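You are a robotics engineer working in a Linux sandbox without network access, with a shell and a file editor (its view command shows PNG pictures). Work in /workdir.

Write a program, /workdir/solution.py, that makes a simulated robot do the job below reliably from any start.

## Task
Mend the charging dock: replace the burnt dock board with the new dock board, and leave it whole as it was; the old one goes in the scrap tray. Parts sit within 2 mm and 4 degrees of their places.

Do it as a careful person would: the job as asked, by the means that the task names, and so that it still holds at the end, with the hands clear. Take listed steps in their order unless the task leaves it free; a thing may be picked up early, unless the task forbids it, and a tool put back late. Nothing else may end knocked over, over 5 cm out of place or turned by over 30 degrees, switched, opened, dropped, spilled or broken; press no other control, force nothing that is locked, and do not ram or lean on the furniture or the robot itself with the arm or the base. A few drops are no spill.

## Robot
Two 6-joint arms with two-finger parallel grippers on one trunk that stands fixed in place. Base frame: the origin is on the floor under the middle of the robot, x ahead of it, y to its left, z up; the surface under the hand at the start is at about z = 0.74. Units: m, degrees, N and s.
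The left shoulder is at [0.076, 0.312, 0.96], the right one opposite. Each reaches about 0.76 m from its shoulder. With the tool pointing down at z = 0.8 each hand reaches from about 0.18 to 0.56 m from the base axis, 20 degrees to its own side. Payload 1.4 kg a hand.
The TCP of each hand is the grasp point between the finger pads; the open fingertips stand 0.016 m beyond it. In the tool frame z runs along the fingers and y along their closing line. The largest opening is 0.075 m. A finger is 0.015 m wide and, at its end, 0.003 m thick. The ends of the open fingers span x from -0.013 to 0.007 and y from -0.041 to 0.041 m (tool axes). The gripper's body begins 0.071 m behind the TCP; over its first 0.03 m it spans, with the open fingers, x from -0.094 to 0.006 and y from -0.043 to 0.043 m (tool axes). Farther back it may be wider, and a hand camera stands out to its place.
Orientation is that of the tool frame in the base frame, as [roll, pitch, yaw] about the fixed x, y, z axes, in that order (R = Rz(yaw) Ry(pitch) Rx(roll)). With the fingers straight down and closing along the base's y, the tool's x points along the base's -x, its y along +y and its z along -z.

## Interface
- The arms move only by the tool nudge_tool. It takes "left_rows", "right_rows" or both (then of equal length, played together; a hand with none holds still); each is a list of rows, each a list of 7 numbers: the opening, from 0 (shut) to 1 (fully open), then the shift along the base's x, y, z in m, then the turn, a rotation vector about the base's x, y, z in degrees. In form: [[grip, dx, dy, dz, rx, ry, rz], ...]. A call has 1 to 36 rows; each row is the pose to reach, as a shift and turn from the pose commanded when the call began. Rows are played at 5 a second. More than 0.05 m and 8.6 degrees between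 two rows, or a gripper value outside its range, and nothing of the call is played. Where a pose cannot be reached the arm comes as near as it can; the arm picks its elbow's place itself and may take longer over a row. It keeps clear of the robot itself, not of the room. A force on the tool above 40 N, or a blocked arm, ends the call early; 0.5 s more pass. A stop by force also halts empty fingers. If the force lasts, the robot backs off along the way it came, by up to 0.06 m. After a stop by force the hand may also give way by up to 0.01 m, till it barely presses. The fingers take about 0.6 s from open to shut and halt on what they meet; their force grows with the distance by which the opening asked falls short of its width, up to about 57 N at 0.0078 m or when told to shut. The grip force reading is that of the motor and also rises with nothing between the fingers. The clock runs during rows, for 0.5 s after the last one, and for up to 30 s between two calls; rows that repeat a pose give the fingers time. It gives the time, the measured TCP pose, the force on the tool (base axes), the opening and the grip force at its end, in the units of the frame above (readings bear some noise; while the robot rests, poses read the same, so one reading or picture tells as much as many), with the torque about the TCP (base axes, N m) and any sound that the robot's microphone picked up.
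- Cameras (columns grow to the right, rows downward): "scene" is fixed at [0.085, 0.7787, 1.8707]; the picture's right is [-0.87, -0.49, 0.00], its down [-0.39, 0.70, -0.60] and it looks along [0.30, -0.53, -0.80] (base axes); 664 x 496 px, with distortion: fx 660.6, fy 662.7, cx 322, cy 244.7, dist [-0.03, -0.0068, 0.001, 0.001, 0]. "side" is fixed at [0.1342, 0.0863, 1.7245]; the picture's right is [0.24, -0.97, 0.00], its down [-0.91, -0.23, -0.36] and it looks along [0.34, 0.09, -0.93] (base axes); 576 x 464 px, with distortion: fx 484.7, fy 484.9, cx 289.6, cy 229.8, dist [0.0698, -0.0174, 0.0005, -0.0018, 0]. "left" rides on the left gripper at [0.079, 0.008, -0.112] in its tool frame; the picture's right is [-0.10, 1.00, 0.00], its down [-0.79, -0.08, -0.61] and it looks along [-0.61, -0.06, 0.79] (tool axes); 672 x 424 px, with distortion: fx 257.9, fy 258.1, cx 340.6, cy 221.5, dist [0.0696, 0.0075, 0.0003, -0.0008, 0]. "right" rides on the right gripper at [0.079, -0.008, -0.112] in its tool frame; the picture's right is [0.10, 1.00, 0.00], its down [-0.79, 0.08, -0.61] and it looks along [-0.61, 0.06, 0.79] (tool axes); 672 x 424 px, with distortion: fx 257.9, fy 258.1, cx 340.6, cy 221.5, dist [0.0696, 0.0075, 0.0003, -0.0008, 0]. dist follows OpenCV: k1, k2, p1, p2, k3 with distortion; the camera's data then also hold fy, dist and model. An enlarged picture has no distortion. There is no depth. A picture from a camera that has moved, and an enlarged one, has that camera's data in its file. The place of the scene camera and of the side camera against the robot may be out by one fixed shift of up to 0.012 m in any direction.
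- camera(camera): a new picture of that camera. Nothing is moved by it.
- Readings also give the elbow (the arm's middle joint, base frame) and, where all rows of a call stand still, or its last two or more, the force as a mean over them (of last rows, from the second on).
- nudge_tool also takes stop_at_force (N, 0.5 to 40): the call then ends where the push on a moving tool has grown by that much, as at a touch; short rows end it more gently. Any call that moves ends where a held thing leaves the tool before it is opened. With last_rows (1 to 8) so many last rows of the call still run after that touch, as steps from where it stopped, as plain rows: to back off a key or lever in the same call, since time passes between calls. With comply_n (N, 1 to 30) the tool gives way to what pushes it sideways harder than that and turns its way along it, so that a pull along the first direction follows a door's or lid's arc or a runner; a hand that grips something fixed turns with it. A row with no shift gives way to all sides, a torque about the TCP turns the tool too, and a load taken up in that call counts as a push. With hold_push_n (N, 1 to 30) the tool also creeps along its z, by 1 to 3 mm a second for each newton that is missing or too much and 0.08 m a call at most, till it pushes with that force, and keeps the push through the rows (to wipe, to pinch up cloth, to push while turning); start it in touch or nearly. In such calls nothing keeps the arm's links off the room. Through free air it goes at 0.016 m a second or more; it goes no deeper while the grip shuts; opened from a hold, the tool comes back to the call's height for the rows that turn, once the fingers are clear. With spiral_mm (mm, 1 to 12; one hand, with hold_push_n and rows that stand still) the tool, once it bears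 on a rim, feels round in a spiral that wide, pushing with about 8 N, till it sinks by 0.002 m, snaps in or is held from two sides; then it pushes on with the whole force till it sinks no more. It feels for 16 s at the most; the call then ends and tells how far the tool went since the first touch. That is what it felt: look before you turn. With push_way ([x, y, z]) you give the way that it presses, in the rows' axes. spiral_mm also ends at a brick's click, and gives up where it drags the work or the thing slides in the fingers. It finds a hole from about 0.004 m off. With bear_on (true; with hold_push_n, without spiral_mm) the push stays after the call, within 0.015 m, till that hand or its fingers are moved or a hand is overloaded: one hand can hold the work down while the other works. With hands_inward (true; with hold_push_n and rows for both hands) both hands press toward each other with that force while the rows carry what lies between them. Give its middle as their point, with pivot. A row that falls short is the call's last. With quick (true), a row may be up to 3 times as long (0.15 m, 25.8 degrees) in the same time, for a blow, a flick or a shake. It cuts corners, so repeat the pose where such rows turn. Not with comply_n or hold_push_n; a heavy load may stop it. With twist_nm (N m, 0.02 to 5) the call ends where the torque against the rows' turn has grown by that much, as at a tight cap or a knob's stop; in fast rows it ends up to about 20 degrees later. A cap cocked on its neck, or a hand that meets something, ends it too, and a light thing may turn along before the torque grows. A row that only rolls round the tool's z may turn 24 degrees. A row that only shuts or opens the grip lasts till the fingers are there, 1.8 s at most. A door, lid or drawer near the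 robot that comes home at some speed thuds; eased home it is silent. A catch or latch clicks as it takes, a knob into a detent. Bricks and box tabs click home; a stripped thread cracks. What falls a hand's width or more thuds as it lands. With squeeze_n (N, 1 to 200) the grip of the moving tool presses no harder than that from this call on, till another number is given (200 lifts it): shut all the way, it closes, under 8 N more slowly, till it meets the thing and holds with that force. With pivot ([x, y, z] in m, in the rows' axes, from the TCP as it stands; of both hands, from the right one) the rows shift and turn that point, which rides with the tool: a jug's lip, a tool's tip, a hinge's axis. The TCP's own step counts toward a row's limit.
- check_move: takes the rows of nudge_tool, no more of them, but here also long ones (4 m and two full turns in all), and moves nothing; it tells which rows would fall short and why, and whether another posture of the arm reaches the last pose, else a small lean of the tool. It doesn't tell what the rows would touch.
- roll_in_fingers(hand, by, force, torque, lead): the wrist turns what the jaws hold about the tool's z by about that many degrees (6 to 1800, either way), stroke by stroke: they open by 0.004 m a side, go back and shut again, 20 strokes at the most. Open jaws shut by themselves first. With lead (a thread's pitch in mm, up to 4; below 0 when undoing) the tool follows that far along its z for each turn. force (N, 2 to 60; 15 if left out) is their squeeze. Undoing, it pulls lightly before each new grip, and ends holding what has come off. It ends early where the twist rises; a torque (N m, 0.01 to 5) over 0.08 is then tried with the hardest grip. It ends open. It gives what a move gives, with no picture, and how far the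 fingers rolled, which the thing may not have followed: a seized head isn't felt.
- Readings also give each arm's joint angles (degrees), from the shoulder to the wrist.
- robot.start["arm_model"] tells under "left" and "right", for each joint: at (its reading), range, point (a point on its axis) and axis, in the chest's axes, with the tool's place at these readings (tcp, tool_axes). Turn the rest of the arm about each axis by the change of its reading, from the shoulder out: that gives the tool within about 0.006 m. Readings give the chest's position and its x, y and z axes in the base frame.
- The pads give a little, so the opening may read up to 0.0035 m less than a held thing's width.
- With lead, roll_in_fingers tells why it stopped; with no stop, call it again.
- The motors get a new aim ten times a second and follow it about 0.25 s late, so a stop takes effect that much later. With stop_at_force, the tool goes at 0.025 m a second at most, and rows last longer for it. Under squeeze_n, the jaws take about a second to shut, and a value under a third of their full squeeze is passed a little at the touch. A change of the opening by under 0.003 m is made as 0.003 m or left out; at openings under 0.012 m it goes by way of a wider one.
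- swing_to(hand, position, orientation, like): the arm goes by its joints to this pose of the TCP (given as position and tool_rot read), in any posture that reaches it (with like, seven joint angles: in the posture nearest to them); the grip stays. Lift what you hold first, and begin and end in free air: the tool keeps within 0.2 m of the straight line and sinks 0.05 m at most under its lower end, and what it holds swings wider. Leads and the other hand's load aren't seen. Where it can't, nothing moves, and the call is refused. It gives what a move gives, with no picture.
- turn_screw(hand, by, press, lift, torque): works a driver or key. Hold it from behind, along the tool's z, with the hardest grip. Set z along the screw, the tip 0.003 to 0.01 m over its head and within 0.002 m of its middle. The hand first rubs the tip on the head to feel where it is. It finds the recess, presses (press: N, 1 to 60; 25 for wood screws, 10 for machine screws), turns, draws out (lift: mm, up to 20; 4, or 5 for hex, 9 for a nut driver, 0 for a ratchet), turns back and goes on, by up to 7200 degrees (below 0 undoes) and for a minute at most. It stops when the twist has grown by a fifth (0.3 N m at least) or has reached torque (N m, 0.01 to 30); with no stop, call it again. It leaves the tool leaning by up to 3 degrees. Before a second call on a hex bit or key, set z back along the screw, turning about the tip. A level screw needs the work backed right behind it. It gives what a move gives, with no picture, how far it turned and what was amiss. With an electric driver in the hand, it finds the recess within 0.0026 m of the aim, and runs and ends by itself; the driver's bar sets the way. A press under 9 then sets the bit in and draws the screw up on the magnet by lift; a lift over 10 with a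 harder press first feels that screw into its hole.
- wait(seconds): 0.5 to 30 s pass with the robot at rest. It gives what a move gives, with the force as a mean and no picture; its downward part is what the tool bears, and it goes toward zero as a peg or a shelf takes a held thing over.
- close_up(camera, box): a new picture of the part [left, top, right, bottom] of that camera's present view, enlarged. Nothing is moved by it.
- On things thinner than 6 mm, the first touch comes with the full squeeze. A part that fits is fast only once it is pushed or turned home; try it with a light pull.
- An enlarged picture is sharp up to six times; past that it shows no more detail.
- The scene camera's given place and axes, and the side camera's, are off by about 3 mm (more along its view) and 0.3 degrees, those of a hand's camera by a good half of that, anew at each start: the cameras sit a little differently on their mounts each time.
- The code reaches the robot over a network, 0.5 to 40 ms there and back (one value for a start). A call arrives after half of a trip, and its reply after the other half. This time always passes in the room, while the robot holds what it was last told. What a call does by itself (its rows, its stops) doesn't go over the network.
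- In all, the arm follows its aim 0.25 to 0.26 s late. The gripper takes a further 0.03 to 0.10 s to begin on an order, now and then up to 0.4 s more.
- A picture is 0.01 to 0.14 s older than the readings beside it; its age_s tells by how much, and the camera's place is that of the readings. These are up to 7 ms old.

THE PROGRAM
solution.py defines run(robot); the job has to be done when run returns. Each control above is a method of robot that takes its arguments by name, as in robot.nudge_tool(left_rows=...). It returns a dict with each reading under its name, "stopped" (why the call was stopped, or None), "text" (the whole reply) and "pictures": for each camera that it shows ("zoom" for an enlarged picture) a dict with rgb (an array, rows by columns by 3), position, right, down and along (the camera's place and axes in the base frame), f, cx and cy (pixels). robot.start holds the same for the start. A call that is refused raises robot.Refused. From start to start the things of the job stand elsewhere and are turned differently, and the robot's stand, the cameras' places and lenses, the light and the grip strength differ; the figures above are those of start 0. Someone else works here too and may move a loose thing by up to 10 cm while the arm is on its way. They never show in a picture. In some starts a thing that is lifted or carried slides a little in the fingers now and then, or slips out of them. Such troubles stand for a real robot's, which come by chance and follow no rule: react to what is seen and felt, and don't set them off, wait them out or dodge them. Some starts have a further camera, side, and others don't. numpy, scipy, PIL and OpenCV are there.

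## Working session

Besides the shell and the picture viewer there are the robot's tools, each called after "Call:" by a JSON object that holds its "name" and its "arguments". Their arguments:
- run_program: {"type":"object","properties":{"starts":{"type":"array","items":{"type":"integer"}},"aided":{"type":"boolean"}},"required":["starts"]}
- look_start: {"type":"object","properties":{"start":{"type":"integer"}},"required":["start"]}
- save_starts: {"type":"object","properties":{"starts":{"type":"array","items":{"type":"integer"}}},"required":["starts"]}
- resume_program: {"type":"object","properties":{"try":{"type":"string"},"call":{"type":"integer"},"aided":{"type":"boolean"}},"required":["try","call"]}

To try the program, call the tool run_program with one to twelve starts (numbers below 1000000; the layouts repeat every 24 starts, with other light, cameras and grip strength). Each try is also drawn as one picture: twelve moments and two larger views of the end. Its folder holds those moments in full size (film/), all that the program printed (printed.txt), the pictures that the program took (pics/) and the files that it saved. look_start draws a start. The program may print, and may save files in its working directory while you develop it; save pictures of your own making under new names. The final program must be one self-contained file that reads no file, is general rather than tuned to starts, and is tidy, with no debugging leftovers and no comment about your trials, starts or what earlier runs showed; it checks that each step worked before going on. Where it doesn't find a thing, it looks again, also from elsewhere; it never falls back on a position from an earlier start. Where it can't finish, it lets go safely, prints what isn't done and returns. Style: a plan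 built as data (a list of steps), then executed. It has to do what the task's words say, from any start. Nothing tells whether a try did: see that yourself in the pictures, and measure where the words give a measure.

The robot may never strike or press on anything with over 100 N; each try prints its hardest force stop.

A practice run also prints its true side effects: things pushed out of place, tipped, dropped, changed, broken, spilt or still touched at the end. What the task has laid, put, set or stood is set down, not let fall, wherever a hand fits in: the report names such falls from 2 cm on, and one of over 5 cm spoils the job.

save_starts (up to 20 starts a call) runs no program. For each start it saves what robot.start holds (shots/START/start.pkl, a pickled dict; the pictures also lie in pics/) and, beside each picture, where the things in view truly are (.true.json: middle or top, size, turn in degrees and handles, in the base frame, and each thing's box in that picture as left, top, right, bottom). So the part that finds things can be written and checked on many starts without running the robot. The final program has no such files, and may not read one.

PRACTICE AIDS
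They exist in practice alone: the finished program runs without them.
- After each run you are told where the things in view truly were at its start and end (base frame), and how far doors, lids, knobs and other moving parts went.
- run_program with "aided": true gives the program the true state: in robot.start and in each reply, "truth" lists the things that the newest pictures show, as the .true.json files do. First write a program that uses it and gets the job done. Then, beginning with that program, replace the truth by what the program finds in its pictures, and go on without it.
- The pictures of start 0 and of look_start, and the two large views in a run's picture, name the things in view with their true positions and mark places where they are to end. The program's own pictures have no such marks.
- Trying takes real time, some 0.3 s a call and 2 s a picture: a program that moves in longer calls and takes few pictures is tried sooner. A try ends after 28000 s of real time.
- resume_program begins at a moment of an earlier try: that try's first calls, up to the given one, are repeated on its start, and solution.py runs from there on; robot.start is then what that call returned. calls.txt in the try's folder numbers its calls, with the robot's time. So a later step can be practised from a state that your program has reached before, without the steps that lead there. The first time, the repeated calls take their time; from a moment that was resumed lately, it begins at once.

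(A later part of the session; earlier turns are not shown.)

View /workdir/v/a.png

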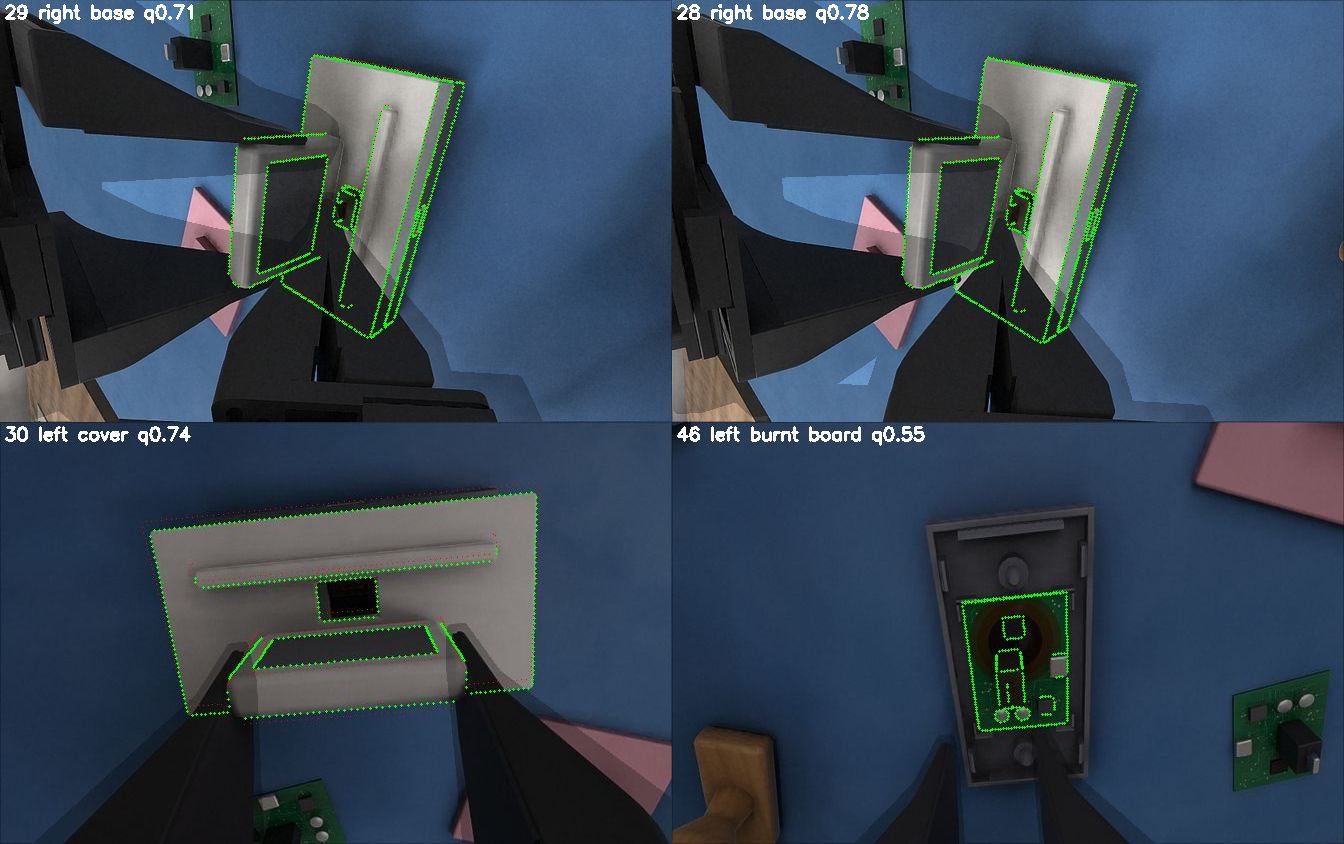

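```bash
cd /workdir && ls && wc -l src/* && cat src/p0_math.py src/p1_shapes.py src/p2_arm.py
```

```text
arm.py
b1.py
b2.py
b3.py
b4.py
b5.py
ba.py
baseviews.pkl
boardviews.pkl
build.sh
crop.py
dev.py
devhooks.py
dockviews.pkl
exp1.py
exp2.py
exp3.py
exp4.py
exp5.py
exp6.py
exp7.py
exp8.py
exp9.py
exp_lib.py
exp_lib2.py
exp_lib3.py
hand0.py
kin.py
models0.py
mont.py
pics
play.pkl
runs
shape0.py
shots
solution.py
src
start0
t1.py
t10.py
t11.py
t12.py
t2.py
t3.py
t4.py
t5.py
t6.py
t7.py
t8.py
t9.py
tab.py
twohand.pkl
v
weightviews.pkl
  106 src/p0_math.py
  324 src/p1_shapes.py
   94 src/p2_arm.py
  213 src/p3_vision.py
  138 src/p4_world.py
  277 src/p5_plan.py
  235 src/p6_rig.py
  304 src/p7_job.py
 1691 total
"""Mend the charging dock: swap its burnt board for the new one.

The dock is a stack: base, board, steel weight, push-fit cover. Every thing is found by fitting
its model to the pictures; one filter holds the things' poses together with the errors of the
arms and cameras. The job itself is the list PLAN at the end of this file.
Units are metres and radians, except in the models (mm) and where degrees are named.
"""
import copy
import itertools
import math
from collections import namedtuple
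from functools import lru_cache

import cv2
import numpy as np
from scipy.spatial import ConvexHull, cKDTree
from scipy.spatial.transform import Rotation

MM = 0.001
DEG = math.pi / 180
TABLE = 0.74
HANDS = ('left', 'right')
OPEN = 0.075
X, Y, Z = np.eye(3)
DOWN = np.diag([-1.0, 1.0, -1.0])


class Mishap(Exception):
    """Something went wrong that another attempt may put right."""


class Stuck(Exception):
    """A step cannot be done."""


# ---------------------------------------------------------------- poses (all take stacks, too)

def norm(v):
    return np.linalg.norm(v, axis=-1)


def unit(v):
    return v / np.maximum(norm(v), 1e-12)[..., None]


def turn(axis, angle):
    angle = np.asarray(angle, float)[..., None, None]
    K = np.cross(np.eye(3), np.asarray(axis, float)[..., None, :])
    return np.eye(3) + np.sin(angle) * K + (1 - np.cos(angle)) * (K @ K)


def pose(R=np.eye(3), p=(0, 0, 0)):
    p = np.asarray(p, float)
    T = np.zeros(np.broadcast_shapes(R.shape[:-2], p.shape[:-1]) + (4, 4))
    T[..., :3, :3], T[..., :3, 3], T[..., 3, 3] = R, p, 1
    return T


def shift(x=0.0, y=0.0, z=0.0):
    return pose(p=np.stack(np.broadcast_arrays(x, y, z), -1))


def flat(x, y, yaw, z=TABLE):
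    return shift(x, y, z) @ pose(turn(Z, yaw))


def inv(T):
    R = np.swapaxes(T[..., :3, :3], -1, -2)
    return pose(R, -(R @ T[..., :3, 3:])[..., 0])


def apply(T, P):
    return P @ np.swapaxes(T[..., :3, :3], -1, -2) + T[..., None, :3, 3]


def twist(x):
    return pose(turn(unit(x[..., 3:]), norm(x[..., 3:])), x[..., :3])


def rotvec(R):
    return Rotation.from_matrix(R).as_rotvec()


def between(A, B):
    """The shift and turn that lead from pose A to pose B, in A's axes."""
    T = inv(A) @ B
    return np.concatenate([T[..., :3, 3], rotvec(T[..., :3, :3])], -1)


def heading(T):
    return np.arctan2(T[..., 1, 0], T[..., 0, 0])


def wrap(angle, period=2 * math.pi):
    return (angle + period / 2) % period - period / 2


def spread(mm, degrees):
    """A covariance from standard deviations along and about three axes."""
    return np.diag(np.concatenate([np.ones(3) * mm * MM, np.ones(3) * degrees * DEG]) ** 2)


def thin(count, most):
    """At most so many evenly spread indices."""
    return np.linspace(0, count - 1, min(count, most)).round().astype(int)


# ---------------------------------------------------------------- models of the things

AROUND = unit(np.array([d for d in itertools.product((-1, 0, 1), repeat=3) if any(d)], float))

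# Mean and spread of (brightness, blue over red, green) against the table's own, in log units.
MATERIALS = {
    'table': ((-0.05, 0.0, 0.0), (0.5, 0.16, 0.1)),
    'white': ((0.45, -0.62, -0.02), (0.33, 0.17, 0.08)),
    'steel': ((0.3, -0.57, -0.03), (0.4, 0.16, 0.08)),
    'grey': ((-0.2, -0.53, -0.04), (0.36, 0.15, 0.08)),
    'black': ((-0.7, -0.62, -0.03), (0.36, 0.18, 0.09)),
    'brown': ((-0.6, -0.86, 0.0), (0.4, 0.2, 0.14)),
    'green': ((-0.25, -0.4, 0.4), (0.42, 0.2, 0.2)),
    'wood': ((0.0, -1.22, 0.02), (0.42, 0.22, 0.09)),
    'red': ((-0.25, -1.55, -0.42), (0.45, 0.38, 0.16)),
    'pink': ((0.4, -0.85, -0.2), (0.4, 0.17, 0.08)),
    'paper': ((0.3, -0.71, -0.01), (0.55, 0.14, 0.08)),
}
MATERIAL = {name: i for i, name in enumerate(MATERIALS)}


def cuboid(x, y, z):
    return np.array(list(itertools.product(x, y, z)), float)


def grown(corners, margin):
    return (corners[:, None] + margin * AROUND).reshape(-1, 3)


def sparse(P, spacing):
    return P[np.sort(np.unique(np.floor(P / spacing + 0.37), axis=0, return_index=True)[1])]


class Solid:
    """A convex body."""

    def __init__(self, corners):
        hull = ConvexHull(corners)
        self.corners, self.triangles = corners[hull.vertices], corners[hull.simplices]
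        self.normals = np.unique(hull.equations[:, :3].round(5) + 0.0, axis=0)
        self.offsets = (corners @ self.normals.T).max(0)
        self.bevels = np.unique(np.vstack([self.normals, AROUND.round(5)]), axis=0)
        self.reach = (corners @ self.bevels.T).max(0)
        self.low, self.high = corners.min(0), corners.max(0)

    def distance(self, P):
        return (P @ self.bevels.T - self.reach).max(-1)

    def surface(self, spacing):
        points = [self.corners]
        for tri in self.triangles:
            n = int(norm(tri - np.roll(tri, 1, 0)).max() / spacing) + 2
            points.append(np.array([(i, j, n - i - j) for i in range(n + 1) for j in range(n + 1 - i)]) @ tri / n)
        return np.vstack(points)


class Shape:
    """A thing as solids, points on its edges and spots of colour. It is drawn up in mm."""

    def __init__(self, grain=5.0, ground=('table',)):
        self.grain, self.ground = grain, tuple(MATERIAL[name] for name in ground)
        self.solids, self.edges, self.spots = [], np.zeros((0, 16)), np.zeros((0, 7))

    def solid(self, corners, material=None):
        solid = Solid(np.array(corners, float) * MM)
        self.solids.append(solid)
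        if material:
            P = solid.surface(0.6 * self.grain * MM)
            depth = P @ solid.normals.T - solid.offsets
            spots = np.c_[P, solid.normals[depth.argmax(1)], np.full(len(P), MATERIAL[material])]
            self.spots = np.vstack([self.spots, sparse(spots[np.sort(depth)[:, -2] < -0.6 * MM], self.grain * MM)])

    def paint(self, x, y, z, material):
        low, high = np.transpose([x, y, z]) * MM
        self.spots[((self.spots[:, :3] >= low) & (self.spots[:, :3] <= high)).all(1), 6] = MATERIAL[material]

    def edge(self, a, b, faces=(Z, Z), weight=1.0, radius=0.0, crease=1.0, owner=-1):
        """An edge between two faces; `crease` is how well it shows where both faces are in view."""
        a, b = np.array(a, float), np.array(b, float)
        length, along = norm(b - a), unit(b - a)
        end = min(radius + 0.7, 0.3 * length)
        n = max(1, round((length - 2 * end) / (0.3 * self.grain)))
        P = a + (end + (np.arange(n)[:, None] + 0.5) / n * (length - 2 * end)) * along
        rest = np.tile([*along, *faces[0], *faces[1], radius * MM, weight, crease, owner], (n, 1))
        self.edges = np.vstack([self.edges, np.c_[P * MM, rest]])

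    def outline(self, corners, normal=Z, weight=1.0):
        for a, b in zip(corners, corners[1:] + corners[:1]):
            self.edge(a, b, (normal, normal), weight)

    def rectangle(self, x, y, z, weight=1.0):
        self.outline([(x[0], y[0], z), (x[1], y[0], z), (x[1], y[1], z), (x[0], y[1], z)], Z, weight)

    def label(self, x, y, z):
        self.outline([(-x, y, z[0]), (x, y, z[0]), (x, y, z[1]), (-x, y, z[1])], -Y)

    def ring(self, x, y, z, radius, weight=1.0):
        angles = np.linspace(0, 2 * math.pi, max(8, round(4 * radius)), endpoint=False)
        self.outline([(x + radius * math.cos(a), y + radius * math.sin(a), z) for a in angles], Z, weight)

    def wires(self, x, y, z, weight=1.0, radius=0.0, crease=1.0, foot=0.5, owner=-1):
        """The twelve edges of a box; those at its foot count `foot` times as much."""
        limits = np.sort(np.array([x, y, z], float))
        for (i, j, k), sj, sk in itertools.product(((0, 1, 2), (1, 0, 2), (2, 0, 1)), (0, 1), (0, 1)):
            ends = np.zeros((2, 3))
            ends[:, i], ends[:, j], ends[:, k] = limits[i], limits[j, sj], limits[k, sk]
            faces = np.eye(3)[[j, k]] * [[2 * sj - 1], [2 * sk - 1]]
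            if k == 2 and sk == 0:
                self.edge(*ends, faces, weight * foot, owner=owner)
            else:
                self.edge(*ends, faces, weight, radius, crease, owner)

    def block(self, x, y, z, material, **look):
        self.wires(x, y, z, owner=len(self.solids), **look)
        self.solid(cuboid(x, y, z), material)

    def frame(self, x, y, z, inner_x, inner_y, material):
        """The solids of a box with an opening through it from above."""
        for i in (0, 1):
            self.solid(cuboid(x, (y[i], inner_y[i]), z), material)
            self.solid(cuboid((x[i], inner_x[i]), y, z), material)

    def finish(self):
        most = max(len(s.normals) for s in self.solids)
        pad = [np.arange(most) % len(s.normals) for s in self.solids]
        self.normals = np.array([s.normals[i] for s, i in zip(self.solids, pad)])
        self.offsets = np.array([s.offsets[i] for s, i in zip(self.solids, pad)])
        corners = np.vstack([s.corners for s in self.solids])
        self.low, self.high = corners.min(0), corners.max(0)
        self.corners = cuboid(*np.transpose([self.low, self.high]))
        gap = self.grain * MM
        self.spots = self.spots[self.distance(self.spots[:, :3] + 0.5 * MM * self.spots[:, 3:6]) > 0.2 * MM]
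        self.cloud = sparse(np.vstack([corners] + [s.surface(1.5 * gap) for s in self.solids]), 1.5 * gap)
        halo = grown(sparse(np.vstack([corners] + [s.surface(gap) for s in self.solids]), gap), gap)
        halo[:, 2] = np.maximum(halo[:, 2], 0)
        self.halo = sparse(halo[self.distance(halo) > 0.85 * gap], 1.2 * gap)
        return self

    def distance(self, P, far=0.1):
        """How far the points lie from the thing; beyond `far`, from its bounding box."""
        out = norm(np.maximum(np.maximum(self.low - P, P - self.high), 0))
        near = out < far
        Q, best = P[near], np.full(near.sum(), np.inf)
        for solid in self.solids:
            best = np.minimum(best, solid.distance(Q))
        out[near] = best
        return out

    def hides(self, P, eye, owner=None, margin=-0.15 * MM):
        """Which of the lines from the points to the eye pass through the thing."""
        normals = self.normals.reshape(-1, 3).T
        layout = (len(P),) + self.offsets.shape
        rate = ((eye - P) @ normals).reshape(layout)
        share = (self.offsets + margin - (P @ normals).reshape(layout)) / np.where(rate == 0, 1e-12, rate)
        hit = np.where(rate < 0, share, 0).max(2) < np.where(rate >= 0, share, 1).min(2)
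        if owner is not None:
            hit &= np.arange(len(self.solids)) != owner[:, None]
        return hit.any(1)

    def edges_from(self, eye):
        """Points, directions and weights of the edges that show from the eye."""
        P, along, A, B = (self.edges[:, i:i + 3] for i in (0, 3, 6, 9))
        radius, weight, crease, owner = self.edges[:, 12:].T
        view = unit(eye - P)
        a, b = (A * view).sum(1), (B * view).sum(1)
        across = unit(np.cross(along, view))
        both = (a > 0) & (b > 0)
        out = np.where(both[:, None], unit(A + B), np.sign((across * (A + B)).sum(1))[:, None] * across)
        P = P + radius[:, None] * (out - A - B)
        weight = weight * np.where(both, crease, 1.0) * norm(np.cross(along, view))
        keep = (np.maximum(a, b) > 0.08) & (weight > 0.05)
        keep[keep] = ~self.hides(P[keep], eye, owner[keep])
        return P[keep], along[keep], weight[keep]

    def spots_from(self, eye):
        """Points, materials and apparent areas of the spots that show from the eye."""
        facing = (unit(eye - self.spots[:, :3]) * self.spots[:, 3:6]).sum(1)
        keep = facing > 0.2
        keep[keep] = ~self.hides(self.spots[keep, :3], eye)
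        return self.spots[keep, :3], self.spots[keep, 6].astype(int), facing[keep] * self.grain ** 2


def base_shape():
    s = Shape()
    s.frame((-56, 56), (-29, 29), (0, 10.2), (-53.7, 53.7), (-26.7, 26.7), 'grey')
    s.solid(cuboid((-56, 56), (-29, 29), (0, 2.4)), 'grey')
    s.wires((-56, 56), (-29, 29), (0, 10.2))
    s.rectangle((-53.7, 53.7), (-26.7, 26.7), 10.2)
    s.label(7.1, -29, (2.7, 7.8))
    for a in (-1, 1):
        s.block((51.1 * a, 52.4 * a), (-18, 18), (2.4, 13.9), None, weight=0.4, foot=0)
        s.solid(cuboid((34 * a, 42 * a), (-4, 4), (2.4, 11.4)))
        s.solid(cuboid((36.5 * a, 39.5 * a), (-1.5, 1.5), (11.4, 20.3)))
        s.ring(38 * a, 0, 11.6, 5.5, 0.7)
        s.ring(38 * a, 0, 20.3, 1.6, 0.7)
        for b in (-1, 1):
            s.block((35 * a, 45 * a), (24.1 * b, 26.3 * b), (2.4, 13.9), None, weight=0.4, foot=0)
            s.rectangle((29.4 * a, 30.3 * a), (14.4 * b, 22.3 * b), 9, 0.4)
            s.rectangle((22.4 * a, 29.4 * a), (21.4 * b, 22.3 * b), 9, 0.4)
            s.ring(23 * a, 15 * b, 4.6, 2.4, 0.7)
    return s.finish()


def board_shape(burnt):
    s = Shape(4, ('table', 'pink', 'red'))
    s.block((-28, 28), (-20, 20), (0, 1.6), 'green')
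    if burnt:
        s.paint((-28, -2), (-14, 13), (0, 2), 'brown')
    s.block((-8, 8), (-9, 1), (1.6, 22), 'brown' if burnt else 'black', radius=0.8, crease=0.2, foot=0.7)
    s.block((-4, 4), (-5.2, -2.8), (22, 28.6), 'brown' if burnt else 'steel', radius=0.8, crease=0, foot=0, weight=0.7)
    s.block((-4.4, 4.4), (13, 20), (1.6, 4.8), 'white', radius=0.8, crease=0, foot=0.3)
    s.block((14, 21), (7, 14), (1.6, 5), 'grey', radius=0.5, crease=0)
    s.block((-21, -13), (-5, 3), (1.6, 3), 'black', crease=0, weight=0.3 if burnt else 1)
    for y in (-9, 0):
        s.solid(cuboid((16.7, 21.3), (y - 2.3, y + 2.3), (1.6, 6.2)), 'green')
        s.paint((16, 22), (y - 3, y + 3), (6.1, 6.3), 'white')
        s.ring(19, y, 6.2, 3.1)
    return s.finish()


def weight_shape():
    s = Shape()
    s.frame((-47, 47), (-21, 21), (0, 8), (-9.6, 9.6), (-10.6, 10.6), 'steel')
    s.wires((-47, 47), (-21, 21), (0, 8), foot=0.4)
    s.rectangle((-9.6, 9.6), (-10.6, 10.6), 8)
    for x in (-38, 38):
        s.ring(x, 0, 8, 3.5, 1.5)
    return s.finish()


def cover_shape():
    s = Shape()
    s.frame((-56, 56), (-29, 29), (0, 12.4), (-9, 9), (-10, 2), 'white')
    s.wires((-56, 56), (-29, 29), (0, 12.4), foot=0.8)
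    s.rectangle((-9, 9), (-10, 2), 12.4)
    s.block((-27.8, 27.8), (4.3, 14.5), (12.4, 61.7), 'white', radius=1.8, crease=0, foot=0, weight=0.7)
    s.block((-43.5, 43.5), (-16.7, -12), (12.4, 18.2), 'white', radius=0.5, crease=0, foot=0, weight=0.2)
    s.label(22, 3.7, (23.8, 56))
    s.paint((-22, 22), (3, 5), (23.8, 56), 'grey')
    return s.finish()


def tray_shape():
    s = Shape(7)
    s.frame((-65, 65), (-50, 50), (0, 28), (-62, 62), (-47, 47), 'red')
    s.solid(cuboid((-65, 65), (-50, 50), (0, 4)), 'red')
    for a in (-1, 1):
        s.edge((-56, 50 * a, 28), (56, 50 * a, 28), (Z, a * Y), radius=1.2, crease=0.3, owner=(a + 1))
        s.edge((65 * a, -41, 28), (65 * a, 41, 28), (Z, a * X), radius=1.2, crease=0.3, owner=(a + 2))
        s.edge((-54, 49 * a, 0), (54, 49 * a, 0), (-Z, a * Y), weight=0.4, owner=(a + 1))
    return s.finish()


def rest_shape():
    s = Shape(6)
    s.block((-45, 45), (-36, 36), (0, 5.5), 'pink')
    s.block((-19, 19), (-13, 13), (5.5, 14), 'pink', weight=0.6)
    return s.finish()


def stamp_shape():
    s = Shape()
    s.block((-31, 31), (-16, 16), (0, 16), 'wood', radius=2.8, crease=0.2, foot=0.2)
    s.solid(cuboid((-7, 7), (-7, 7), (16, 50)), 'wood')
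    s.solid(cuboid((-14, 14), (-14, 14), (50, 78)))
    knob = unit(AROUND[AROUND[:, 2] > -0.1])
    s.spots = np.vstack([s.spots, np.c_[(knob * 16.5 + (0, 0, 62)) * MM, knob, np.full(len(knob), MATERIAL['wood'])]])
    return s.finish()


def leaflet_shape():
    s = Shape(18)
    sheet = [(-210, -96.5, 0), (210, -96.5, 0), (210, 37.5, 265), (-210, 37.5, 265)]
    s.solid(sheet + [(x, y + 2, z) for x, y, z in sheet], 'paper')
    s.solid([(x, y, z) for x in (-205, 205) for y, z in ((-90, 0), (96, 0), (-5, 170))], 'paper')
    s.outline(sheet, unit(np.array([0, -265, 134.0])))
    return s.finish()


# Height of each part's foot over the base's, when it is in its seat.
SEATS = {'burnt board': 4.4 * MM, 'new board': 4.4 * MM, 'weight': 11.4 * MM, 'cover': 10.2 * MM}
DRAWINGS = {'leaflet': leaflet_shape, 'tray': tray_shape, 'rest': rest_shape, 'stamp': stamp_shape,
            'base': base_shape, 'cover': cover_shape, 'weight': weight_shape,
            'new board': lambda: board_shape(False), 'burnt board': lambda: board_shape(True)}


@lru_cache(None)
def model(name):
    return DRAWINGS[name]()


def fingertip_shape(opening):
    """The outline of the fingertips as the hand's camera sees them, in the tool frame."""
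    s = Shape(3)
    half = opening / MM / 2
    for a in (-1, 1):
        inner, outer = a * (half + 0.2), a * (half + 3.05)
        s.edge((6.2, outer, 14.5), (6.2, a * (half + 6.55), -5), (X, X))
        s.edge((6.2, inner, 15.5), (6.2, outer, 15.5), (X, X), 3)
        s.edge((5.2, inner, 15.5), (-4.6, inner, 15.5), (X, X))
        s.edge((-4.6, inner, 15.5), (-18.3, inner, 0), (X, X))
    return s.edges[:, :3], s.edges[:, 3:6], s.edges[:, 13]


def hand_pieces(hand, opening):
    """Corners of the gripper's convex pieces in the tool frame: fingers and body, then wrist and camera."""
    profiles = [[(7, 16, 3), (-4.5, 16, 3), (-26, -7, 7), (7, -7, 7)],
                [(7, -7, 7), (-26, -7, 7), (-52, -29, 15), (-52, -62, 24), (7, -62, 27), (7, -50, 27)],
                [(-52, -29, 15), (-92, -44, 22), (-92, -62, 22), (-52, -62, 24)]]
    pieces = [[(x, a * (opening / MM / 2 + y), z) for x, z, thickness in profile for y in (0, thickness)]
              for profile in profiles for a in (-1, 1)]
    side = 8 if hand == 'left' else -8
    pieces += [cuboid((-94, 8), (-43, 43), (-80, -62)), cuboid((-94, -73), (-15, 15), (-102, -80)),
               [(30 * math.cos(a) - 44, 30 * math.sin(a), z) for a in np.arange(10) * math.pi / 5 for z in (-170, -80)],
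               cuboid((-15, 75), (side - 5, side + 5), (-122, -112)), cuboid((72, 99), (side - 11, side + 11), (-133, -105))]
    return [np.array(piece, float) * MM for piece in pieces]


@lru_cache(None)
def hand_cloud(hand, opening_mm):
    solids = [Solid(piece) for piece in hand_pieces(hand, opening_mm * MM)]
    return np.vstack([sparse(solid.surface(size * MM), size * MM) for solid, size in zip(solids, (6, 6) + (12,) * 9)])


# ---------------------------------------------------------------- arms

class Arm:
    """Kinematics of one arm, without its unused third joint."""
    STIFFNESS = np.array([80.0, 80.0, 80.0, 10.0, 10.0, 10.0])

    def __init__(self, start, hand):
        given = start['arm_model'][hand]
        chest = pose(np.array(start['chest axes'], float).T, start['chest position'])
        used = [0, 1, 3, 4, 5, 6]
        self.at = np.radians(given['at'])[used]
        self.limits = np.radians(given['range'])[used]
        self.axes = unit(np.array(given['axis'])[used] @ chest[:3, :3].T)
        self.points = apply(chest, np.array(given['point'])[used])
        self.home = chest @ pose(Rotation.from_matrix(np.transpose(given['tool_axes'])).as_matrix(), given['tcp'])
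        self.shoulder = self.points[0]
        side, bend, roll = self.axes[[1, 4, 5]]
        out = np.cross(side, Z)
        along = np.linalg.lstsq(np.stack([bend, -roll], 1), self.points[5] - self.points[4], rcond=None)[0]
        self.points[5] += along[1] * roll
        self.wrist_in_tool = apply(inv(self.home), self.points[5:])
        plane = [complex((p - self.shoulder) @ out, p[2]) for p in self.points[[1, 2, 3, 5]]]
        self.root, self.links = plane[0], np.diff(plane)
        self.heading = math.atan2(out[1], out[0])
        self.wrist_axes = np.stack([side, bend, np.cross(side, bend)], 1)

    def frames(self, q):
        """How each link has moved from the model's posture."""
        T, out = np.eye(4), []
        for i, (axis, point) in enumerate(zip(self.axes, self.points)):
            R = turn(axis, q[..., i] - self.at[i])
            T = T @ pose(R, point - R @ point)
            out.append(T)
        return out

    def forward(self, q):
        return self.frames(q)[-1] @ self.home

    def jacobian(self, q):
        """Shift and turn of the tool for each joint's turn, in the base's axes."""
        frames = np.stack(self.frames(q), -3)
        axes = (frames[..., :3, :3] @ self.axes[..., None])[..., 0]
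        points = apply(frames, self.points[:, None])[..., 0, :]
        tcp = (frames[..., -1:, :, :] @ self.home)[..., :3, 3]
        return np.swapaxes(np.concatenate([np.cross(axes, tcp - points), axes], -1), -1, -2)

    def give(self, q, force):
        """How far the joints' aim has to lead them for the tool to press with this force."""
        return np.asarray(force, float) @ self.jacobian(q)[..., :3, :] / self.STIFFNESS

    def room(self, q):
        return np.minimum(q - self.limits[:, 0], self.limits[:, 1] - q).min(-1) / DEG

    def solve(self, T):
        """Joint angles (elbow up) for poses of the tool, and how many degrees they keep from their limits."""
        w = apply(T, self.wrist_in_tool)[..., 0, :] - self.shoulder
        swing = np.arctan2(w[..., 1], w[..., 0]) - self.heading
        R = turn(Z, -swing) @ T[..., :3, :3] @ self.home[:3, :3].T
        x, y, z = np.moveaxis(R @ self.axes[5] @ self.wrist_axes, -1, 0)
        x0, _, z0 = self.axes[5] @ self.wrist_axes
        sign = math.copysign(1, z0)
        bend = sign * (np.arcsin(np.clip(x, -1, 1)) - math.asin(x0))
        pitch = np.arctan2(-y * sign, z * sign)
        rest = np.swapaxes(turn(self.axes[1], pitch) @ turn(self.axes[4], bend), -1, -2) @ R @ self.axes[4]
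        roll = np.arctan2(rest @ np.cross(self.axes[5], self.axes[4]), rest @ self.axes[4])
        span = norm(w[..., :2]) + 1j * (w[..., 2] + self.shoulder[2]) - self.root - self.links[2] * np.exp(-1j * pitch)
        upper, fore = np.abs(self.links[:2])
        cosine = (np.abs(span) ** 2 - upper ** 2 - fore ** 2) / (2 * upper * fore)
        fold = np.arccos(np.clip(cosine, -1, 1))
        rise = np.angle(span) + np.arctan2(fore * np.sin(fold), upper + fore * np.cos(fold))
        first, second = np.angle(self.links[0]) - rise, np.angle(self.links[1]) - rise + fold
        q = self.at + np.stack([swing * self.axes[0, 2], first, second - first, pitch - second, bend, roll], -1)
        middle = self.limits.mean(1)
        q = middle + wrap(q - middle)
        return q, np.minimum(self.room(q), fold / DEG - 12)

    def balls(self, q):
        """Centres and radii of balls that hold the arm from its foot to its wrist."""
        frames = self.frames(q)
        foot, shoulder, elbow, knuckle, wrist = self.points[[0, 1, 2, 3, 5]]
        line = unit(knuckle - elbow)
        crook = elbow + 0.045 * np.cross(line, self.axes[1]) + 0.012 * line
        motor = wrist + 0.05 * np.sign(self.axes[4] @ (knuckle - elbow)) * self.axes[4]
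        share = np.linspace(0, 1, 7)[:, None]
        groups = [(0, foot[None], 0.055), (1, shoulder + share * (elbow - shoulder), 0.047),
                  (2, crook + share * (knuckle - crook), 0.047), (3, np.array([(knuckle + wrist) / 2, motor, wrist]), 0.043)]
        return (np.concatenate([apply(frames[i], P) for i, P, _ in groups], -2),
                np.concatenate([np.full(len(P), radius) for _, P, radius in groups]))


def read_pose(readings, hand):
    return pose(Rotation.from_euler('xyz', readings[hand + '_tool_rot'], degrees=True).as_matrix(), readings[hand + '_position'])
```

```bash
cd /workdir && cat src/p3_vision.py src/p4_world.py
```

```text
# ---------------------------------------------------------------- finding things in pictures

TINT = np.array([[1 / 3, -1, -0.5], [1 / 3, 0, 1], [1 / 3, 1, -0.5]], np.float32)
Fit = namedtuple('Fit', 'pose info pull quality share colour')


class Picture:
    """A picture with its lens, its colours against the table's, and a mask of what is to be ignored."""

    def __init__(self, data, table=None):
        self.log = cv2.GaussianBlur(np.log(data['rgb'].astype(np.float32) + 15), (0, 0), 0.7)
        self.size = np.array(self.log.shape[1::-1])
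        self.f = np.array([data['f'], data.get('fy', data['f'])], float)
        self.centre = np.array([data['cx'], data['cy']], float)
        self.lens = np.array(data.get('dist', np.zeros(5)), float)
        self.mask = np.zeros(self.log.shape[:2], np.uint8)
        self.mask[[0, -1]] = self.mask[:, [0, -1]] = 1
        tint = self.log @ TINT
        some = tint[::3, ::3].reshape(-1, 3)
        self.table = np.array((4.65, 0.64, 0.03) if table is None else table)
        for width in ((9, 0.3, 0.18), (0.6, 0.15, 0.08)):
            near = some[(np.abs(some - self.table) < width).all(1)]
            if len(near) > 0.06 * len(some):
                self.table = np.median(near, 0)
        self.tint = tint - self.table.astype(np.float32)
        self.maps = {}

    def project(self, P):
        x = P[..., :2] / np.maximum(P[..., 2:], 0.005)
        if self.lens.any():
            k1, k2, p1, p2, k3 = self.lens
            x = np.clip(x, -4, 4)
            a, b = x[..., 0], x[..., 1]
            r = np.minimum(a * a + b * b, 3.0)
            gain = 1 + r * (k1 + r * (k2 + r * k3))
            x = np.stack([a * gain + 2 * p1 * a * b + p2 * (r + 2 * a * a), b * gain + p1 * (r + 2 * b * b) + 2 * p2 * a * b], -1)
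        return x * self.f + self.centre

    def pixels(self, uv):
        u, v = np.moveaxis(np.clip(uv + 0.5, 0, self.size - 1).astype(int), -1, 0)
        return v, u

    def ignore(self, corners):
        """Mask a convex body, given in the camera's frame."""
        corners = corners[corners[:, 2] > 0.005]
        if len(corners) > 2:
            outline = cv2.convexHull(np.clip(self.project(corners), -9000, 9000).round().astype(np.int32))
            cv2.fillConvexPoly(self.mask, outline, 1)

    def likeness(self, materials):
        """For each pixel, from 0 to 1, how well it fits one of the materials."""
        if materials not in self.maps:
            looks = [np.array(list(MATERIALS.values())[i], np.float32) for i in materials]
            off = np.min([np.square((self.tint - mean) / width) @ np.ones(3, np.float32) for mean, width in looks], 0)
            self.maps[materials] = 1 / (1 + np.square(off / 5))
        return self.maps[materials]

    def colour_score(self, spots, T):
        """From 0 to 1, how well the colours fit a thing at each of these poses in the camera's frame."""
        P, materials, areas, halo, ground = spots
        bare = self.likeness(ground)
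        v, u = self.pixels(self.project(apply(T, P)))
        value = 0.4 * (1 - bare[v, u])
        for material in np.unique(materials):
            own = materials == material
            value[..., own] += 0.6 * self.likeness((material,))[v[..., own], u[..., own]]
        inside = np.where(self.mask[v, u], 0.45, value) @ areas / max(areas.sum(), 1e-9)
        v, u = self.pixels(self.project(apply(T, halo)))
        return inside * (np.where(self.mask[v, u], 0.65, bare[v, u]).sum(-1) + 4.5) / (len(halo) + 5)

    def steps_near(self, uv, normal, sigma):
        """For each point, the offset along its normal of the likeliest step in colour, and that step's strength."""
        reach = int(np.clip(2.5 * sigma, 3, 40)) + 2
        s = np.arange(-reach, reach + 0.1, 0.5)
        along = normal[:, ::-1] * (1, -1)
        grid = uv[:, None, None] + s[:, None, None] * normal[:, None, None] + np.array([[-1.7], [0], [1.7]]) * along[:, None, None]
        profile = cv2.remap(self.log, grid.reshape(len(uv), -1, 2).astype(np.float32), None, cv2.INTER_LINEAR,
                            borderMode=cv2.BORDER_REPLICATE).reshape(len(uv), len(s), 3, 3).sum(2)
        step = norm(profile[:, 3:] - profile[:, :-3]) / 4.5
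        s = s[2:-3] + 0.25
        before, peak, after = step[:, :-2], step[:, 1:-1], step[:, 2:]
        strength = np.where((peak >= before) & (peak > after), peak ** 2 / (peak ** 2 + 0.05 ** 2), 0)
        best = (strength * (0.7 + np.minimum(peak, 0.3)) * np.exp(-0.5 * (s / sigma) ** 2)).argmax(1)
        before, peak, after, strength = (a[np.arange(len(uv)), best] for a in (before, peak, after, strength))
        return s[best] + np.clip(0.25 * (before - after) / np.minimum(before - 2 * peak + after, -1e-6), -0.25, 0.25), strength

    def match(self, edges, T, guess, info, sigmas):
        """Draw the pose T to the picture's edges, within ever fewer mm, while a prior holds it near the guess."""
        scale = self.f[0] / max(T[2, 3], 0.03) * MM
        for sigma in sigmas:
            Q = apply(T, edges[0])
            uv = self.project(Q)
            keep = (Q[:, 2] > 0.02) & (self.mask[self.pixels(uv)] == 0)
            if keep.sum() < 8:
                return Fit(T, np.zeros((6, 6)), np.zeros(6), 0.0, 0.0, 0.0)
            P, along, weight, Q, uv = (a[keep] for a in (*edges, Q, uv))
            slope = np.stack([self.project(Q + 1e-5 * T[:3, i]) - uv for i in range(3)], 2) / 1e-5
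            normal = unit((slope @ along[..., None])[..., 0])[:, ::-1] * (1, -1)
            rate = (normal[:, None] @ slope)[:, 0]
            J = np.hstack([rate, np.cross(P, rate)])
            width = max(sigma * scale, 0.8)
            offset, strength = self.steps_near(uv, normal, width)
            away, x = between(guess, T), np.zeros(6)
            for _ in range(3):
                agree = weight * strength / (1 + ((offset - J @ x) / (0.7 * width)) ** 2) ** 2
                trust = agree / (12 * ((0.1 * scale) ** 2 + 0.25 ** 2))
                H = J.T @ (trust[:, None] * J)
                x = np.linalg.solve(H + info, J.T @ (trust * offset) - info @ away)
            T = T @ twist(x)
        return Fit(T, H, info @ (away + x), agree.sum() / (weight.sum() + 3), weight.sum() / edges[2].sum(), 0.0)


class Figure:
    """A thing with the parts that sit in it, and other things that may hide it: (shape, pose in its frame) each."""

    def __init__(self, members, screens=()):
        self.members, self.screens = members, list(screens)
        self.corners = np.vstack([apply(T, shape.corners) for shape, T in members])

    def showing(self, P, eye, own=None, margin=-0.15 * MM):
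        keep = np.ones(len(P), bool)
        for i, (shape, T) in enumerate(self.members + self.screens):
            back = inv(T)
            Q, at = apply(back, P), apply(back, eye[None])[0]
            middle, line = (shape.low + shape.high) / 2, unit(at - Q)
            near = keep & (norm(np.cross(middle - Q, line)) < norm(shape.high - middle) + 0.01)
            if shape is not own and near.any():
                keep[near] = ~shape.hides(Q[near], at, margin=margin + (i >= len(self.members)) * MM)
        return keep

    def edges(self, eye):
        found = []
        for shape, T in self.members:
            P, along, weight = shape.edges_from(apply(inv(T), eye[None])[0])
            keep = self.showing(apply(T, P), eye, shape)
            found.append((apply(T, P)[keep], along[keep] @ T[:3, :3].T, weight[keep]))
        return [np.concatenate(a) for a in zip(*found)]

    def spots(self, eye, most=200):
        found, halo = [], []
        for shape, T in self.members:
            P, materials, areas = shape.spots_from(apply(inv(T), eye[None])[0])
            keep = self.showing(apply(T, P), eye, shape)
            found.append((apply(T, P)[keep], materials[keep], areas[keep]))
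            rim = apply(T, shape.halo)
            halo.append(rim[self.showing(2 * rim - eye, eye, margin=0.4 * shape.grain * MM)])
        found, halo = [np.concatenate(a) for a in zip(*found)], np.vstack(halo)
        return [a[thin(len(a), most)] for a in found] + [halo[thin(len(halo), most)], self.members[0][0].ground]


def eye_of(T):
    return inv(T)[:3, 3]


def colour_fit(picture, spots, guess, cov, count=300):
    """Poses near the guess whose colours fit well, the best one first, and its score."""
    random, root = np.random.default_rng(0), np.linalg.cholesky(cov)
    mean, scatter = np.zeros(6), 1.3 * np.eye(6)
    for _ in range(6):
        z = mean + random.normal(size=(count, 6)) @ scatter.T
        z[0] = mean
        poses = guess @ twist(z @ root.T)
        scores = picture.colour_score(spots, poses)
        best = np.argsort(0.003 * (z ** 2).sum(1) - scores)[:count // 12]
        mean = z[best].mean(0)
        scatter = np.linalg.cholesky(0.8 * np.cov(z[best].T) + 0.2 * scatter @ scatter.T)
    return poses[best], scores[best[0]]


def locate(picture, figure, guess, cov):
    """The pose in the camera's frame that fits the picture best, given a guess and its covariance."""
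    cov = cov + spread(0.3, 0.3)
    info, root = np.linalg.inv(cov), np.linalg.cholesky(cov)
    starts = guess @ twist(np.random.default_rng(0).normal(size=(9, 6)) @ root.T)
    doubt = np.sqrt(np.mean(norm(apply(starts, figure.corners) - apply(guess, figure.corners)) ** 2))
    starts[0] = guess
    if doubt > 4 * MM:
        starts[1:] = colour_fit(picture, figure.spots(eye_of(guess)), guess, cov)[0][:16:2]
    edges = figure.edges(eye_of(starts[1]))
    spots = figure.spots(eye_of(starts[1]))
    few = [a[thin(len(a), 220)] for a in edges]
    sigmas = (2.8, 2, 1.4, 1, 0.7, 0.5, 0.35)
    tries = [picture.match(few, T, guess, info, sigmas[i % 3 + (doubt < 4 * MM):]) for i, T in enumerate(starts)]
    away = between(guess, np.array([fit.pose for fit in tries]))
    merit = np.array([fit.quality + 0.3 * picture.colour_score(spots, fit.pose) for fit in tries])
    T = tries[np.argmax(merit - 0.002 * ((away @ info) * away).sum(1))].pose
    fit = picture.match(figure.edges(eye_of(T)), T, guess, info, (0.7, 0.5, 0.35, 0.3, 0.3))
    return fit._replace(colour=float(picture.colour_score(spots, fit.pose)))


def sweep(picture, camera, figure, area, yaws, most=3):
    """The likeliest places, as (score, pose), of a thing that stands somewhere in this area of the table."""
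    size = np.ptp(figure.corners, axis=0)
    step = max(size[:2].min() / 5, 0.008)
    x, y = (a.ravel() for a in np.meshgrid(*(np.arange(low, high, step) for low, high in area)))
    view = inv(camera)
    at = picture.pixels(picture.project(apply(view, np.c_[x, y, np.full(len(x), TABLE + size[2] / 3)])))
    busy = (picture.likeness(figure.members[0][0].ground) < 0.5) & (picture.mask == 0)
    keep = cv2.dilate(busy.astype(np.uint8), np.ones((5, 5), np.uint8))[at] > 0
    poses = flat(x[keep], y[keep], np.array(yaws)[:, None])
    scores = np.zeros(poses.shape[:2])
    for i, yaw in enumerate(yaws):
        scores[i] = picture.colour_score(figure.spots(eye_of(view @ flat(x.mean(), y.mean(), yaw)), 50), view @ poses[i])
    poses, scores, found = poses.reshape(-1, 4, 4), scores.ravel(), []
    while len(found) < most and scores.max(initial=0) > 0.25:
        best = poses[scores.argmax()]
        scores[norm(poses[:, :3, 3] - best[:3, 3]) < 0.6 * size[0]] = 0
        cov = spread((0.6 * step / MM, 0.6 * step / MM, 0.1), (0.1, 0.1, 12))
        near, score = colour_fit(picture, figure.spots(eye_of(view @ best)), view @ best, cov, 150)
        found.append((score, camera @ near[0]))
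    return sorted(found, key=lambda item: -item[0])


# ---------------------------------------------------------------- what is believed about the world

LYING = spread((0, 0, 0.3), (0.25, 0.25, 0))


def given_pose(picture):
    axes = np.transpose([picture['right'], picture['down'], picture['along']])
    return pose(Rotation.from_matrix(axes).as_matrix(), picture['position'])


class World:
    """A Kalman filter over the arms' joint errors and the poses of cameras and things.

    Each camera and thing hangs on a parent: a hand, the dock's base, or None for the room.
    """
    JOINT_ERROR = np.radians([1.0, 1.0, 1.5, 3.0, 3.0, 3.0])
    JOINT_DRIFT = np.radians([0.3, 0.3, 0.4, 1.0, 0.8, 0.8])
    JOINT_JITTER = np.radians([0.06, 0.05, 0.06, 0.12, 0.1, 0.1])

    def __init__(self, start):
        self.arms = {hand: Arm(start, hand) for hand in HANDS}
        self.cameras = [name for name in ('side', 'scene') + HANDS if name in start['pictures']]
        names = list(HANDS) + [name + ' camera' for name in self.cameras] + list(DRAWINGS)
        self.block = {name: slice(6 * i, 6 * i + 6) for i, name in enumerate(names)}
        self.P = np.zeros((6 * len(names),) * 2)
        self.value, self.parent, self.joints, self.opening = {}, {}, {}, {}
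        self.read(start)
        for hand in HANDS:
            self.put(hand, None, np.zeros(6), np.diag(self.JOINT_ERROR ** 2))
        for name in self.cameras:
            T = given_pose(start['pictures'][name])
            if name in HANDS:
                self.put(name + ' camera', name, inv(read_pose(start, name)) @ T, spread(1.8, 0.25))
            else:
                self.put(name + ' camera', None, T, spread(7, 0.35))

    def read(self, readings):
        for hand, arm in self.arms.items():
            joints = arm.solve(read_pose(readings, hand))[0]
            way = np.abs(joints - self.joints.get(hand, joints)).sum() / DEG
            self.loosen(hand, np.diag(self.JOINT_DRIFT ** 2 * min(way / 100, 1) + self.JOINT_JITTER ** 2 * min(way / 2, 1)))
            self.joints[hand], self.opening[hand] = joints, max(readings[hand + '_grip_width'], 0.0)

    def put(self, name, parent, value, cov):
        own = self.block[name]
        self.P[own] = self.P[:, own] = 0
        self.parent[name], self.value[name], self.P[own, own] = parent, value, cov

    def loosen(self, name, cov):
        self.P[self.block[name], self.block[name]] += cov

    def chain(self, name):
        return [name] + self.chain(self.parent[name]) if name else []

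    def knows(self, name):
        return name is None or name in self.value and self.knows(self.parent[name])

    def things(self):
        return [name for name in DRAWINGS if self.knows(name)]

    def within(self, name):
        """The things that go along with this thing or hand, itself first if it is one."""
        found = [other for other in DRAWINGS if other in self.value and self.parent[other] == name]
        return [name] * (name in DRAWINGS) + [inner for other in found for inner in self.within(other)]

    def at(self, name, varied=None, change=None):
        if name is None:
            return np.eye(4)
        x = change if name == varied else np.zeros(6)
        if name in HANDS:
            return self.arms[name].forward(self.joints[name] + self.value[name] + x)
        return self.at(self.parent[name], varied, change) @ self.value[name] @ twist(x)

    def relative(self, a, b):
        """The pose of b in a's frame, and how it changes with the filter's state."""
        T, J = inv(self.at(a)) @ self.at(b), np.zeros((6, len(self.P)))
        for name in set(self.chain(a)) ^ set(self.chain(b)):
            varied = inv(self.at(a, name, 1e-6 * np.eye(6))) @ self.at(b, name, 1e-6 * np.eye(6))
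            J[:, self.block[name]] = between(T, varied).T / 1e-6
        return T, J

    def expect(self, a, b):
        T, J = self.relative(a, b)
        return T, J @ self.P @ J.T

    def measure(self, a, b, T, info, pull=np.zeros(6), floor=np.zeros((6, 6))):
        """Take in that b is at T in a's frame: `info` and `pull` give the measure's weight and slope, `floor` its least error."""
        soften = np.linalg.inv(np.eye(6) + info @ floor)
        info, pull, total = soften @ info, soften @ pull, np.zeros(len(self.P))
        for attempt in range(4):
            now, J = self.relative(a, b)
            S = J @ self.P @ J.T
            solver = np.linalg.inv(np.eye(6) + info @ S)
            force = solver @ (pull - info @ (between(T, now) - J @ total))
            surprise = force @ S @ force
            if attempt == 0 and surprise > 25:
                self.loosen(b, np.diag((S @ force) ** 2) + spread(0.5, 0.5))
                continue
            change, total = self.P @ J.T @ force - total, self.P @ J.T @ force
            for name, value in self.value.items():
                x = change[self.block[name]]
                self.value[name] = value + x if name in HANDS else value @ twist(x)
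        self.P -= self.P @ J.T @ solver @ info @ J @ self.P
        self.P = (self.P + self.P.T) / 2

    def hang(self, name, parent, cov):
        """Let the thing go along with another parent from now on."""
        T, J = self.relative(parent, name)
        change = np.eye(len(self.P))
        change[self.block[name]] = J
        self.P = change @ self.P @ change.T
        self.parent[name], self.value[name] = parent, T
        self.loosen(name, cov)

    def lay(self, name, height=TABLE):
        """Take in that the thing lies flat at this height."""
        T = self.at(name)
        self.measure(None, name, flat(T[0, 3], T[1, 3], heading(T), height), np.linalg.pinv(LYING))

    def members(self, name):
        return [(model(part), np.eye(4) if part == name else self.value[part]) for part in self.within(name)]

    def figure(self, name):
        back, own = inv(self.at(name)), self.within(name)
        return Figure(self.members(name), [(model(other), back @ self.at(other)) for other in self.things() if other not in own])

    def mask_robot(self, picture, camera):
        view = inv(self.at(camera + ' camera'))
        for hand, arm in self.arms.items():
            tool, pieces = view @ self.at(hand), hand_pieces(hand, self.opening[hand])
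            for piece in pieces[:7] if hand == camera else pieces:
                picture.ignore(apply(tool, grown(piece, 1.2 * MM if hand == camera else 10 * MM)))
            if hand != camera:
                centres, radii = arm.balls(self.joints[hand] + self.value[hand])
                for centre, radius in zip(apply(view, centres), radii):
                    picture.ignore(grown(centre[None], radius + 12 * MM))
```

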